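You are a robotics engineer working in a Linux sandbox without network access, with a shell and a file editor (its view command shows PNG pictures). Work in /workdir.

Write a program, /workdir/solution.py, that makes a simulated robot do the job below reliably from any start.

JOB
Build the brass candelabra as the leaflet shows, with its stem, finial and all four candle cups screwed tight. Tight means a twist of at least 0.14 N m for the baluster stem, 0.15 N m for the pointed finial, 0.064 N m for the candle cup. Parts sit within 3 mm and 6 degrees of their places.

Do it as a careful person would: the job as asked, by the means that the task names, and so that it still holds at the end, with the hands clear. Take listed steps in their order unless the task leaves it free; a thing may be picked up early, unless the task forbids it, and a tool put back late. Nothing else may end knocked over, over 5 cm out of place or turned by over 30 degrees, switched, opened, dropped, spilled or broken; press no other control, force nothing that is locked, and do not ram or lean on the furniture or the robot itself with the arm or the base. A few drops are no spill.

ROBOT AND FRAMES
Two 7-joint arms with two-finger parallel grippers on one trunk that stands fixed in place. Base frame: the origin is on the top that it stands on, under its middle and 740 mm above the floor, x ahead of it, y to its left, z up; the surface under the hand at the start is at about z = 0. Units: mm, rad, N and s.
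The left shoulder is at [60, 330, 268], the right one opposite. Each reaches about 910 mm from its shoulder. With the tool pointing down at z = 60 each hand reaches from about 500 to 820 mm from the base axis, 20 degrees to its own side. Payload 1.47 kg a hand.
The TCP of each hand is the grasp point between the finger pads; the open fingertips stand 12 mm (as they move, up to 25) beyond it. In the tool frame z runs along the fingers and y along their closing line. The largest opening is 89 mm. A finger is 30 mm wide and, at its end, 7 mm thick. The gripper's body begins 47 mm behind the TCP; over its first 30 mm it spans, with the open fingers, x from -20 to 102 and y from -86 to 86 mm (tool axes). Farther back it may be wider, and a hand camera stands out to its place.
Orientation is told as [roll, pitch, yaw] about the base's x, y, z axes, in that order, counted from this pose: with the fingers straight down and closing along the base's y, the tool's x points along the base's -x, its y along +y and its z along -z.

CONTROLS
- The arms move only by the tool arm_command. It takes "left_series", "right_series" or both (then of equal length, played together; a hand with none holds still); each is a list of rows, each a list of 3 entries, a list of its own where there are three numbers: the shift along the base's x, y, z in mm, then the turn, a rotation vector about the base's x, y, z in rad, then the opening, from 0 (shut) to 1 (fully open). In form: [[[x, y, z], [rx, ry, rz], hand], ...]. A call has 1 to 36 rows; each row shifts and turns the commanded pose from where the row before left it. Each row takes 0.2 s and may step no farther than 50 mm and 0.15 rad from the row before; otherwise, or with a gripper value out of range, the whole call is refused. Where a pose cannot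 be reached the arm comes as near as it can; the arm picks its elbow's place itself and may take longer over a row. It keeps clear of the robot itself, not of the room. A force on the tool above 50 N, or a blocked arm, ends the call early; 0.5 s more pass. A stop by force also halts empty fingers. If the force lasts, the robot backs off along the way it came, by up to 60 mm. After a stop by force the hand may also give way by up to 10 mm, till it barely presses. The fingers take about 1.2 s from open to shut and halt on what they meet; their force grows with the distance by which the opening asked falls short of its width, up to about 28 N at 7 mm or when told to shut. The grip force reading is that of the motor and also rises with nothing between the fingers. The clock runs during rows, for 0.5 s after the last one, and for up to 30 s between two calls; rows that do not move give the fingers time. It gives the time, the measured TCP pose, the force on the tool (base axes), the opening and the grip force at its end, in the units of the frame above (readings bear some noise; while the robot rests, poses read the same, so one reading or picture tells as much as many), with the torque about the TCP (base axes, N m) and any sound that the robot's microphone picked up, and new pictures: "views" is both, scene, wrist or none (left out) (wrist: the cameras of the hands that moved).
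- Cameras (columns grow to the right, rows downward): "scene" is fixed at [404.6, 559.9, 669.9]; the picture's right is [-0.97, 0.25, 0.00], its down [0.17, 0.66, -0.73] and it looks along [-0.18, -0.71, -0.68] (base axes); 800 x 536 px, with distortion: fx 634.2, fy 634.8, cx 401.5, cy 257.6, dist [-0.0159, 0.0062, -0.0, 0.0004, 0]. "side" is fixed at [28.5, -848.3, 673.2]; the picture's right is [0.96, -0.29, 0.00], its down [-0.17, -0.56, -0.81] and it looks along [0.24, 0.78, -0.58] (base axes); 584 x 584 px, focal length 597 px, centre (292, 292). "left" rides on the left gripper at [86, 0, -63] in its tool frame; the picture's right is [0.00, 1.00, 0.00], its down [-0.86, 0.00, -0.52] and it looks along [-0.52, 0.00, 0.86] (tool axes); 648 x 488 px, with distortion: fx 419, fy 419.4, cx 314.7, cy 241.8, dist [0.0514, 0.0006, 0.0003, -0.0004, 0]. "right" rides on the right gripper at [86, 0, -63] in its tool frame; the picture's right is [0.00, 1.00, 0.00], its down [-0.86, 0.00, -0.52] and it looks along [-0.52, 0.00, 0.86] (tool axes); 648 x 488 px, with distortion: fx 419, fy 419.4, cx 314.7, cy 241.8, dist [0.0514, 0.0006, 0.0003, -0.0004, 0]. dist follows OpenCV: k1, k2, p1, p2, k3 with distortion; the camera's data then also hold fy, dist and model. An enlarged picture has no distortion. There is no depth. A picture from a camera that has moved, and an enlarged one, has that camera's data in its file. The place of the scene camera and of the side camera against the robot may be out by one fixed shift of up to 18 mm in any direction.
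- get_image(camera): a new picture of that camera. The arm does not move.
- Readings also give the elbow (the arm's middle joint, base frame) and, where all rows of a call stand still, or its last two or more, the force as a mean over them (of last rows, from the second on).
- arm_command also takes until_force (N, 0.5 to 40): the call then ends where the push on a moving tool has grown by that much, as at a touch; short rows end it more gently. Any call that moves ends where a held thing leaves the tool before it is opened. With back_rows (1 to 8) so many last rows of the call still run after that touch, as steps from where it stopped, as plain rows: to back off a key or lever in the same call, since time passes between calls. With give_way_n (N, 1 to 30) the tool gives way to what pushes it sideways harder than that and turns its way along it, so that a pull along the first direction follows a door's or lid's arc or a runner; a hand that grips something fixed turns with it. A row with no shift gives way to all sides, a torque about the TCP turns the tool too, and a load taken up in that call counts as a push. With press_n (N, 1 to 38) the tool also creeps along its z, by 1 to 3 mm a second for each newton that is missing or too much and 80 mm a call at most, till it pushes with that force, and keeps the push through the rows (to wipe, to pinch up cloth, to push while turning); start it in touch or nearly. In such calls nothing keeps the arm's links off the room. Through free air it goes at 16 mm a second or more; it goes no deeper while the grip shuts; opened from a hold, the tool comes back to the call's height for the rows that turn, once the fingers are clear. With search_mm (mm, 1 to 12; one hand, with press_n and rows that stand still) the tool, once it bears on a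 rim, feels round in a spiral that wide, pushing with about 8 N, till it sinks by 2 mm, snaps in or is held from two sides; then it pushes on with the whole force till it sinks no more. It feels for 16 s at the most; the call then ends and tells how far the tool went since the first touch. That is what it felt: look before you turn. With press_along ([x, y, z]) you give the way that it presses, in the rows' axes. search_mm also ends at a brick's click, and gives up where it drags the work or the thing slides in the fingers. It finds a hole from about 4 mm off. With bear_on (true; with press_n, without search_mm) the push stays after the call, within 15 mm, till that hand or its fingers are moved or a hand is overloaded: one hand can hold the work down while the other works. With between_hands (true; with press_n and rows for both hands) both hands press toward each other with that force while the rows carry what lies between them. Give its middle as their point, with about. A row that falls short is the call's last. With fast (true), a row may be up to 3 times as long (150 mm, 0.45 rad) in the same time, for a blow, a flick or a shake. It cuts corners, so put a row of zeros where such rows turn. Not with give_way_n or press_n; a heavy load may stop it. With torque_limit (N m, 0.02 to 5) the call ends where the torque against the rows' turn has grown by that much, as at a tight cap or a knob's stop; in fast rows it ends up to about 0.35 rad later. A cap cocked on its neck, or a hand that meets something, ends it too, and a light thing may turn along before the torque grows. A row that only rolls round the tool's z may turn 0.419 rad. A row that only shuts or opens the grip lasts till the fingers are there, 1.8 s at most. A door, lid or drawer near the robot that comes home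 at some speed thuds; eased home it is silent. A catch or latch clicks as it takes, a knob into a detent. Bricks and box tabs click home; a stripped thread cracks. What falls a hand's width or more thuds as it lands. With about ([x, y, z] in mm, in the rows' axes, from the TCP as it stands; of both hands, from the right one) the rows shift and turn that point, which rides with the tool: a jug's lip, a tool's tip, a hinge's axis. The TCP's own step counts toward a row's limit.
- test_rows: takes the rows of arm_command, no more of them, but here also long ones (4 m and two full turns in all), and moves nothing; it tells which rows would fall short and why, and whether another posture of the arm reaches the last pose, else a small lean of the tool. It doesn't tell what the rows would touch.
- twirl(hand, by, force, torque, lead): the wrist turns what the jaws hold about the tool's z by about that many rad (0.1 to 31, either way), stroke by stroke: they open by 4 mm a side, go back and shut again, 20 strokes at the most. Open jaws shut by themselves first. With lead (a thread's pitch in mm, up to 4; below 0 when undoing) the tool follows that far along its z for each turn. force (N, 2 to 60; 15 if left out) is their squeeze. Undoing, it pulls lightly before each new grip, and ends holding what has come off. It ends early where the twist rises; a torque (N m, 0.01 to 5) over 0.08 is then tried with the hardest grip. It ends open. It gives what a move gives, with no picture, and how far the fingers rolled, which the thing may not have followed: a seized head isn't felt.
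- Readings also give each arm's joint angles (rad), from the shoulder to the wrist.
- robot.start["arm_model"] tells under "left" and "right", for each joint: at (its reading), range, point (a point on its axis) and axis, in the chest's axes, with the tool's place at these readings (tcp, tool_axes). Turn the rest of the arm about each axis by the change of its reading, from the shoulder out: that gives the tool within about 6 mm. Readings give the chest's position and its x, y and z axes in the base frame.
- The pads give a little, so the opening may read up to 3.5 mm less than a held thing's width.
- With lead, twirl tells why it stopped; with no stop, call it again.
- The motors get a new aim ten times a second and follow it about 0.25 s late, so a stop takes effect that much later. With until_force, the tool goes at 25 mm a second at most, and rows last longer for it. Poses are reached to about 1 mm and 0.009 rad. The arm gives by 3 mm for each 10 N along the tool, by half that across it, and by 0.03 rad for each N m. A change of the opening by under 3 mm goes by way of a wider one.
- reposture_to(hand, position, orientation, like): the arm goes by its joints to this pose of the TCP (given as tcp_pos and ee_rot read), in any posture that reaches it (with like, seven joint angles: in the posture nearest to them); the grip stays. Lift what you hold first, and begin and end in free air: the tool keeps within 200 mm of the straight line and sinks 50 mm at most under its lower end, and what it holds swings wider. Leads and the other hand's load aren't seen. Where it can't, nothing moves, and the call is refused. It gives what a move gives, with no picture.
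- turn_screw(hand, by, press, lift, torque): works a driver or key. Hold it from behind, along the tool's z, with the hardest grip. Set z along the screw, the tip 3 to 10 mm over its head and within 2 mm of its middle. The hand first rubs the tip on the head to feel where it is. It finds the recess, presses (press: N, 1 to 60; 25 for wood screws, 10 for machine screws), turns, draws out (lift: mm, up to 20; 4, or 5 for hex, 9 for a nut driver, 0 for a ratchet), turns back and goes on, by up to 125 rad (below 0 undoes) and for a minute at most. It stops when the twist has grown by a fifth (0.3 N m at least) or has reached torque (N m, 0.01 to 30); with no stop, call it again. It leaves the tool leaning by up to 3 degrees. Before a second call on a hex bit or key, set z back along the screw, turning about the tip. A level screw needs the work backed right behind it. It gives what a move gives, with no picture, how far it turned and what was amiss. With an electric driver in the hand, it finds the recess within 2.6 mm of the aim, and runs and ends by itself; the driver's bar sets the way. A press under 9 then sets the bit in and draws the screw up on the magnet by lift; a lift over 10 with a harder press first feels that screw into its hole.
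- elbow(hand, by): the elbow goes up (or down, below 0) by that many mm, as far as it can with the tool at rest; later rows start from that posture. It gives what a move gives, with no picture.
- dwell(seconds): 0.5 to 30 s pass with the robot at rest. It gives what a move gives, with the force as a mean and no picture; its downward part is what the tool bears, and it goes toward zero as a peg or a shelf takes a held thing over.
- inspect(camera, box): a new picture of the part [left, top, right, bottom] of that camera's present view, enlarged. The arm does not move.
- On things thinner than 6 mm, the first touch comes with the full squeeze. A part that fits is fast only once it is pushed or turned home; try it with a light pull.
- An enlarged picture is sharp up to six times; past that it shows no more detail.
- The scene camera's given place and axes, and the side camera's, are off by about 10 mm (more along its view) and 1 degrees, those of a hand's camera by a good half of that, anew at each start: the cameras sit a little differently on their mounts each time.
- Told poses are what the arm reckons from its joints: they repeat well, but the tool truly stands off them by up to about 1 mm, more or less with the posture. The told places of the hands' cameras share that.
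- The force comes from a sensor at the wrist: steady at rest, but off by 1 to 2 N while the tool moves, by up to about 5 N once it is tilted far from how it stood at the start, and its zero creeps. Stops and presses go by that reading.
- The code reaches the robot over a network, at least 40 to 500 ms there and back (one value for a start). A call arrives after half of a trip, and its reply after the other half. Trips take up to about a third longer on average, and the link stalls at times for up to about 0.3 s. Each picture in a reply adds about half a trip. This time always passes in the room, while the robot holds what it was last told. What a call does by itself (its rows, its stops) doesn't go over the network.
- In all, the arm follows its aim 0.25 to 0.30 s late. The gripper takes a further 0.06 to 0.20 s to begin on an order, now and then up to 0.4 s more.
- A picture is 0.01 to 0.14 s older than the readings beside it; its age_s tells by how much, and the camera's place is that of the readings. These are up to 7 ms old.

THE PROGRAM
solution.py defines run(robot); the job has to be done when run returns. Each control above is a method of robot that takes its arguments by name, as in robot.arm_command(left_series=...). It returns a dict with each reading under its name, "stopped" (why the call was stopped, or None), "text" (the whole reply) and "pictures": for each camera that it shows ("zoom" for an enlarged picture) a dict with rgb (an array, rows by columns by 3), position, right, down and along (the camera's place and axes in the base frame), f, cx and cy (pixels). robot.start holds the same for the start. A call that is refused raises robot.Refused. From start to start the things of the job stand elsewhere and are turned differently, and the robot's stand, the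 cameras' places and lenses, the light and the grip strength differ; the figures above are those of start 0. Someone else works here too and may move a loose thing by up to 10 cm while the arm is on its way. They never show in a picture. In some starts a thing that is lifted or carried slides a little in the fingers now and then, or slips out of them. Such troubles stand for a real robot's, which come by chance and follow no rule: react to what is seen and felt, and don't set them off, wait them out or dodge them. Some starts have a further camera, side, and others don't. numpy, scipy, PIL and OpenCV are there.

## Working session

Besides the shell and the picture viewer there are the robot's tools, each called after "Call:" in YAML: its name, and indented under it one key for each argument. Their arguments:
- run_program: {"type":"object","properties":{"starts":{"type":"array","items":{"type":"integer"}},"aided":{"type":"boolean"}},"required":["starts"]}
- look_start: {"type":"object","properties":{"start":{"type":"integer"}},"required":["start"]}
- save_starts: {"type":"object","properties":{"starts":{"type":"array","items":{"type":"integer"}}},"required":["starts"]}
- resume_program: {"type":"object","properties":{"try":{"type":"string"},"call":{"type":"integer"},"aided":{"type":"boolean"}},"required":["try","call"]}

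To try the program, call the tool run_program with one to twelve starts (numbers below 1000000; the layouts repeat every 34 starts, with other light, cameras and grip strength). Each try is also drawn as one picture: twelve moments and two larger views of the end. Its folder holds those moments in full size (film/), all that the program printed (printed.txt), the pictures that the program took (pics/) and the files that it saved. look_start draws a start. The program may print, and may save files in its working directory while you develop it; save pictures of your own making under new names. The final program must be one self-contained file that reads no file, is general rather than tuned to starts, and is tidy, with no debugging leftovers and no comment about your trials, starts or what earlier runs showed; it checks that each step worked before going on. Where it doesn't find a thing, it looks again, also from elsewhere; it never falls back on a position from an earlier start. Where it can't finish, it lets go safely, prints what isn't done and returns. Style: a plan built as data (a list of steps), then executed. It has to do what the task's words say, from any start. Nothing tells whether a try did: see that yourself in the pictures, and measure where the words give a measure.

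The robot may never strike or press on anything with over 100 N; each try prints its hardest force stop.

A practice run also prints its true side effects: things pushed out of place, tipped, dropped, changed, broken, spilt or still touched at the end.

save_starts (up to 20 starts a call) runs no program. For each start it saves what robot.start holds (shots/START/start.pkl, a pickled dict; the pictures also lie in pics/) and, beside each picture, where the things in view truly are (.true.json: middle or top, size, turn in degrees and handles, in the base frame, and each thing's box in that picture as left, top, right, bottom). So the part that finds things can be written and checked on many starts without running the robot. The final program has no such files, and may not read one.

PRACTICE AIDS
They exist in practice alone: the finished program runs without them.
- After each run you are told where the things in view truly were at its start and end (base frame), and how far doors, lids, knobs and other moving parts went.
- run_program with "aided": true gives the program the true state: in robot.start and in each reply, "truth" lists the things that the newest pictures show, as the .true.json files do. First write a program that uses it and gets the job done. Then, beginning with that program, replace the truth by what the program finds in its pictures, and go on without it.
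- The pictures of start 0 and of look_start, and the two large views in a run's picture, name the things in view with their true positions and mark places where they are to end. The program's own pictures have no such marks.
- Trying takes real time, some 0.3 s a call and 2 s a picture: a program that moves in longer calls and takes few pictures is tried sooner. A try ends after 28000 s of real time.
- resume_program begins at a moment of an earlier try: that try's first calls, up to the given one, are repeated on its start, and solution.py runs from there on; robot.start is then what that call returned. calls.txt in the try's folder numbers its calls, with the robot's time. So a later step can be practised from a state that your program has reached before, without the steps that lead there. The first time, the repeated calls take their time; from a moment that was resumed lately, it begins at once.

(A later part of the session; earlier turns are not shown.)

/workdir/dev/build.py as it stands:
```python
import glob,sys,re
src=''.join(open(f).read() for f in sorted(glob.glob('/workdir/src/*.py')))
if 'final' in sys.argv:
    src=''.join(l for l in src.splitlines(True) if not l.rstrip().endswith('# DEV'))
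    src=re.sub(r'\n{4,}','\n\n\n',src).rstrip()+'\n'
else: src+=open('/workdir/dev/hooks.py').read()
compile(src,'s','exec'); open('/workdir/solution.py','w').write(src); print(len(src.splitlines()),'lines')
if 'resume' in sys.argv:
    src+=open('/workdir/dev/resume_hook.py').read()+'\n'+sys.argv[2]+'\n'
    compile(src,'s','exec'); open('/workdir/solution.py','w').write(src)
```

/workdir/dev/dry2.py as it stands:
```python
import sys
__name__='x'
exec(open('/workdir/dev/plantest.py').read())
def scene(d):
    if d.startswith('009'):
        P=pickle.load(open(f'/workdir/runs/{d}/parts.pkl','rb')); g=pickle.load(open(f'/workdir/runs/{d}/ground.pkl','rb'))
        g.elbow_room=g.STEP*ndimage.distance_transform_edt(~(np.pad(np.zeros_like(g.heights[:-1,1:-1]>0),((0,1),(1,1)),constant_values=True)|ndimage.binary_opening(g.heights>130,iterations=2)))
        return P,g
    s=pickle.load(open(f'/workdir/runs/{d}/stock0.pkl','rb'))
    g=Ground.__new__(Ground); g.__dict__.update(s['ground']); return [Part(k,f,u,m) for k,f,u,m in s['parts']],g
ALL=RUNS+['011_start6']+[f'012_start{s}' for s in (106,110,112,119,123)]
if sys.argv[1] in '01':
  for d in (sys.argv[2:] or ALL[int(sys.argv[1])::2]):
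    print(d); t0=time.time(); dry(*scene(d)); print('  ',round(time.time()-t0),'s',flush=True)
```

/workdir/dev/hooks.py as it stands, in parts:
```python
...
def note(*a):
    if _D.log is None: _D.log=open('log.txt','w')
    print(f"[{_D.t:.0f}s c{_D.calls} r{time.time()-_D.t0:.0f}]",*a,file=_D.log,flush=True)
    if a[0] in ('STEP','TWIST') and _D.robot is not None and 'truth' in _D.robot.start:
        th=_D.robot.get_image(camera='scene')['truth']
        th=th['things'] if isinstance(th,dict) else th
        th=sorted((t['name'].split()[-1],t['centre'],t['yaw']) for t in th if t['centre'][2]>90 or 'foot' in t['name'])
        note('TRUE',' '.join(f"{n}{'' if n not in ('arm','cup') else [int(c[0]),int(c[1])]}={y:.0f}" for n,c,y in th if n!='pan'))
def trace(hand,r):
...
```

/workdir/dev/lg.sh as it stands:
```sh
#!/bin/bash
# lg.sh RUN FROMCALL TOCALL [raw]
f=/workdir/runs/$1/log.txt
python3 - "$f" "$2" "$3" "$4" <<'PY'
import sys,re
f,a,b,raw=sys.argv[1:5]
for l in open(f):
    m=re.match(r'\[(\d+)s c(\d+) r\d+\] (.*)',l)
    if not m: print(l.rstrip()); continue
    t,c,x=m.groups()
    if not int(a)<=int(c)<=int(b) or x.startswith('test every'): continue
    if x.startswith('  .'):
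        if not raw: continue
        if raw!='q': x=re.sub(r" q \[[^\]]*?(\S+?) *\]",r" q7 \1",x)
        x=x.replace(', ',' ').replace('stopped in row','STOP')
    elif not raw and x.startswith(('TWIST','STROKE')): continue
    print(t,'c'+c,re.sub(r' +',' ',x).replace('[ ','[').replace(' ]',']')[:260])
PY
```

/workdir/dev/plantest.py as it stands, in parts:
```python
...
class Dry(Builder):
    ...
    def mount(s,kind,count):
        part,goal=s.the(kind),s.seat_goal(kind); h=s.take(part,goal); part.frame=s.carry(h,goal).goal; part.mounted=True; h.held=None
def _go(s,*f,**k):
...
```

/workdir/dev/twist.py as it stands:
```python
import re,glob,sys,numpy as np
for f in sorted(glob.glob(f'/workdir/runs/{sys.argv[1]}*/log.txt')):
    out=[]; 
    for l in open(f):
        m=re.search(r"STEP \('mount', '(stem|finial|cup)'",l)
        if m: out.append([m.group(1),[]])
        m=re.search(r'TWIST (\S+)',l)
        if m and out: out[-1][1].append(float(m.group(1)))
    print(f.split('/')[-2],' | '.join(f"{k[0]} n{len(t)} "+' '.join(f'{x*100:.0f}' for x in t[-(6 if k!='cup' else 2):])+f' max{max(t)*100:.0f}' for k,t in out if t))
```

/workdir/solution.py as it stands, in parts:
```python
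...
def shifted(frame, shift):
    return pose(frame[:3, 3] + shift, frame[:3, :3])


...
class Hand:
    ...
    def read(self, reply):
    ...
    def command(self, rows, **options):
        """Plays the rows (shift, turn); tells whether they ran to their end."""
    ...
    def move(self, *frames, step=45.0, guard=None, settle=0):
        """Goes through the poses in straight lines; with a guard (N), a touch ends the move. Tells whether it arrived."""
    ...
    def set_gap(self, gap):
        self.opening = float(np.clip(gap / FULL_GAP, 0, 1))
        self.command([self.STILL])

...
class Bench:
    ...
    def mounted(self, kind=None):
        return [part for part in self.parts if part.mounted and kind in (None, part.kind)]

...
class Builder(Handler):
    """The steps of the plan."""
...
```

```bash
cd /workdir && n=$(grep -a "cannot be fitted" runs/021_start238/log.txt | head -1 | sed 's/.* c\([0-9]*\) r.*/\1/'); dev/lg.sh 021_start238 $((n-25)) $((n+40)) | grep -v "TRUE" | cut -c1-190;  m=$(grep -a "did not get there" runs/021_start238/log.txt | head -1 | sed 's/.* c\([0-9]*\) r.*/\1/'); dev/lg.sh 021_start238 $((m-5)) $((m+4)) r | grep -v "TRUE" | cut -c1-250; python3 dev/twist.py 021
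```

```text
1073 c672 test left hand would fall short: row 8 (row 8: the arm would meet the robot's body; short by 12.0 mm and 0.0 rad; no clear posture reaches the last pose from here; it does with the
1073 c672 PICK pan [158. -320. 20.] tilt 0 pinch 0 cost 11.5 fetch r[166. -318. 38.] lean 30 c1.1 bring r[209. 86. 206.] lean 30 c1.3
1089 c681 FIT 67 pan at [157.9 -319.82 15.84] moved [-0.3 -0.11 0.35] [-0. 0.03 0.34] support 0.42
1101 c686 BRING r[208. 85. 206.] lean 30 c1.3
1106 c691 HOLD 68 pan at [205.61 77.24 243.9] moved [0.87 -0.05 6.81] [0.19 22.27 -0.35] support 0.24
1115 c696 FIT 69 arm at [248.15 19.3 139.51] moved [-1.05 -0.89 0.56] [-0.3 -0.26 0.44] support 0.27
1115 c696 SETBACK mount ('pan', 4) the pan cannot be fitted as it is held 
1115 c696 BRING r[309. 261. 38.] lean 29 c11.8
1121 c701 HOLD 70 pan at [302.52 260.04 72.33] moved [-4.01 0.02 -5.2] [-0.21 17.79 0.6] support 0.34
1129 c703 SETBACK mount ('pan', 4) the right hand did not get there (out of reach) 
1129 c703 BRING r[401. -192. 34.] lean 34 c13.7
1136 c708 HOLD 71 pan at [399.18 -182.84 68.81] moved [0.44 0.08 -0.26] [-0.03 -0.15 0.23] support 0.36
1146 c713 PICK pan [400. -180. 16.] tilt 36 pinch 0 cost 1.1 fetch l[400. -178. 35.] lean 0 c0.0 bring l[213. 76. 205.] lean 36 c1.1
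1159 c722 FIT 72 pan at [402.49 -188.62 10.92] moved [1.51 -6.06 -1.13] [4.26 1.19 4.93] support 0.16
1169 c726 GAP 0.0
1171 c727 SETBACK mount ('pan', 4) the fingers did not shut on the pan 
1174 c728 PICK pan [402. -186. 15.] tilt 31 pinch 0 cost 4.2 fetch r[397. -184. 34.] lean 15 c1.2 bring r[201. 85. 206.] lean 31 c0.9
1119 c698  . r [263.9 152.0 329.5] [0. -0.51 -3.03] F [-1.3 -0.7 -0.2] T [0.07 -0.19 -0.02] g 46.4 q7 0.92
1121 c700  . r [309.4 260.8 93.4] [-0. -0.51 -3.03] F [-1.2 -0.8 -0.3] T [0.1 -0.17 -0.03] g 46.4 q7 0.87 right joints allow a turn about the tool's z of: [2.269 -4.189]
1121 c701 HOLD 70 pan at [302.52 260.04 72.33] moved [-4.01 0.02 -5.2] [-0.21 17.79 0.6] support 0.34
1128 c702  . r [310.1 261.3 84.1] [-0.01 -0.59 -3.03] F [-1.5 -0.8 -0.1] T [0.08 -0.22 -0.04] g 46.4 q7 0.92 right hand out of reach approached as far as the arm can: row 1 (row 1: the arm is stretched; short by 3.0 mm and 0.035 rad) right joints all
1129 c703  . r [309.8 260.0 82.9] [-0.01 -0.6 -3.02] F [-1.5 -0.6 -0.4] T [0.05 -0.19 -0.02] g 46.4 q7 0.91 right hand out of reach approached as far as the arm can: row 1 (row 1: the arm is stretched; short by 3.0 mm and 0.017 rad) right joints allo
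1129 c703 SETBACK mount ('pan', 4) the right hand did not get there (out of reach) 
1129 c703 BRING r[401. -192. 34.] lean 34 c13.7
1131 c704  . r [263.3 151.6 329.7] [-0.01 -0.6 -3.03] F [-1.7 -0.7 -0.4] T [0.06 -0.23 -0.03] g 46.4 q7 0.95 right joints allow a turn about the tool's z of: [2.269 -4.712]
1133 c705  . r [401.6 -191.7 330.1] [-0.01 -0.6 1.69] F [1.8 -0.5 -3.0] T [0.26 0.24 0.16] g 46.4 q7 1.34
1136 c707  . r [400.1 -191.1 89.2] [-0.01 -0.6 1.69] F [2.0 -0.3 -2.8] T [0.22 0.26 0.17] g 46.4 q7 0.86 right joints allow a turn about the tool's z of: [2.094 -3.84]
021_start238 s n5 16 20 20 22 21 max22 | f n20 20 21 17 14 14 15 max21 | c n6 11 12 max12 | c n3 12 12 max12 | c n10 11 11 max11 | c n2 11 11 max11
021_start241 s n4 22 22 23 21 max23 | f n20 16 16 12 10 16 15 max20 | c n2 13 13 max13 | c n4 12 11 max12 | c n2 11 11 max11 | c n11 11 15 max15
021_start244 s n4 20 19 21 23 max23 | f n8 18 17 26 23 20 26 max26 | c n3 12 12 max12 | c n2 12 13 max13 | c n10 11 13 max13 | c n3 11 12 max12
021_start249 s n2 25 24 max25 | f n18 15 19 20 21 20 23 max23 | c n8 11 12 max12 | c n3 11 11 max11 | c n5 11 11 max11 | c n4 12 11 max12
021_start250 s n9 13 12 21 22 23 22 max23 | f n20 13 11 18 18 19 24 max24 | c n2 12 12 max12 | c n2 11 13 max13 | c n7 11 13 max13 | c n3 12 12 max12
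021_start252 s n4 20 21 21 21 max21 | f n11 18 19 21 21 23 21 max23 | c n8 14 13 max14 | c n5 11 12 max12 | c n3 11 12 max12 | c n3 12 13 max13
021_start257 s n2 24 24 max24 | f n8 18 19 22 22 24 24 max24 | c n6 12 11 max12 | c n3 12 13 max13 | c n4 11 11 max11
021_start258 s n7 16 18 20 21 22 23 max23 | f n14 14 19 21 20 22 20 max22 | c n5 11 12 max12 | c n4 11 11 max11 | c n11 14 13 max14 | c n6 11 12 max12
021_start263 s n2 24 26 max26 | f n20 16 18 18 21 20 19 max21 | c n7 12 11 max12 | c n2 11 12 max12 | c n4 13 13 max13 | c n13 19 18 max19
021_start267 s n5 12 19 21 23 21 max23 | f n9 18 18 21 23 24 22 max24 | c n3 12 12 max12 | c n13 23 16 max23 | c n2 12 11 max12 | c n5 11 12 max12
021_start268 s n4 22 23 24 23 max24 | f n7 18 19 21 20 22 23 max23 | c n6 11 12 max12 | c n2 12 15 max15 | c n9 18 18 max18 | c n2 11 11 max11
021_start269 s n4 21 22 23 22 max23 | f n7 20 18 20 22 26 26 max26 | c n3 11 13 max13 | c n2 12 13 max13 | c n2 12 13 max13 | c n2 11 13 max13
```

```bash
cd /workdir && cat > dev/drop_hook.py <<'E'

# ---- practice only: lets parts fall over the candelabra, to try the recovery
_carry=Builder.carry
class _Drop: plan=None
def _dropping_carry(self,hand,goal):
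    route=_carry(self,hand,goal)
    if _Drop.plan is None:
        rng=_Drop.rng=np.random.default_rng(int(abs(self.robot.start['right_tcp_pos'][0]*1000+self.robot.start['left_tcp_pos'][1]*10)))
        _Drop.plan={('arm',int(rng.integers(1,4))),('pan',int(rng.integers(0,4))),('cup',int(rng.integers(0,4)))}
    key=(hand.held.kind,len(self.mounted(hand.held.kind)))
    if goal.depth>0 and key in _Drop.plan:
        _Drop.plan.discard(key); a=_Drop.rng.uniform(0,6.28); r=_Drop.rng.uniform(10,55)
        hand.move(shifted(hand.tool,(r*np.cos(a),r*np.sin(a),10)),settle=1)
        note('DROP',key,hand.held.centre,'site',self.site)
        hand.set_gap(hand.gap+12); hand.command([Hand.STILL]*4); hand.set_gap(0)
    return route
Builder.carry=_dropping_carry
E
cat >> dev/build.py <<'E'
if 'drops' in sys.argv:
    src+=open('/workdir/dev/drop_hook.py').read()
    compile(src,'s','exec'); open('/workdir/solution.py','w').write(src)
E
python3 - <<'E'
s=open('/workdir/dev/hooks.py').read()
s=s.replace("if a[0] in ('STEP','TWIST') and","if a[0] in ('STOCK',) and")
s=s.replace("""for t in th if t['centre'][2]>90 or 'foot' in t['name'])""","""for t in th)""").replace("""f"{n}{'' if n not in ('arm','cup') else [int(c[0]),int(c[1])]}={y:.0f}" for n,c,y in th if n!='pan'""","""f"{n}{[int(v) for v in c]}".replace(' ','') for n,c,y in th""")
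open('/workdir/dev/hooks.py','w').write(s)
E
sed -i 's/h=s.take(part,goal); part.frame/h=s.fetch(part,goal); part.frame/' dev/plantest.py
(THR=12 timeout 500 python3 dev/dry2.py 0 021_start257 021_start238 > /tmp/d1.txt 2>&1 & THR=12 timeout 500 python3 dev/dry2.py 0 020_start214 020_start206 > /tmp/d2.txt 2>&1; wait); cat /tmp/d1.txt /tmp/d2.txt | cut -c1-170; python3 dev/build.py drops
```

```text
021_start257
   SITE [300.24 -29.17  24.21] 3.0 [296.  -8.] 2.6079671
   18 s
021_start238
   SITE [247.5  -24.83  24.06] 4.365224 [260.   4.] 2.668237
   22 s
020_start214
   SITE [234.45 280.95  24.08] 9.470442 [428. 412.] 3.6687
   40 s
020_start206
   SITE [159.84 110.51  24.15] 11.0 [236. 112.] 3.921238
   34 s
2178 lines
```

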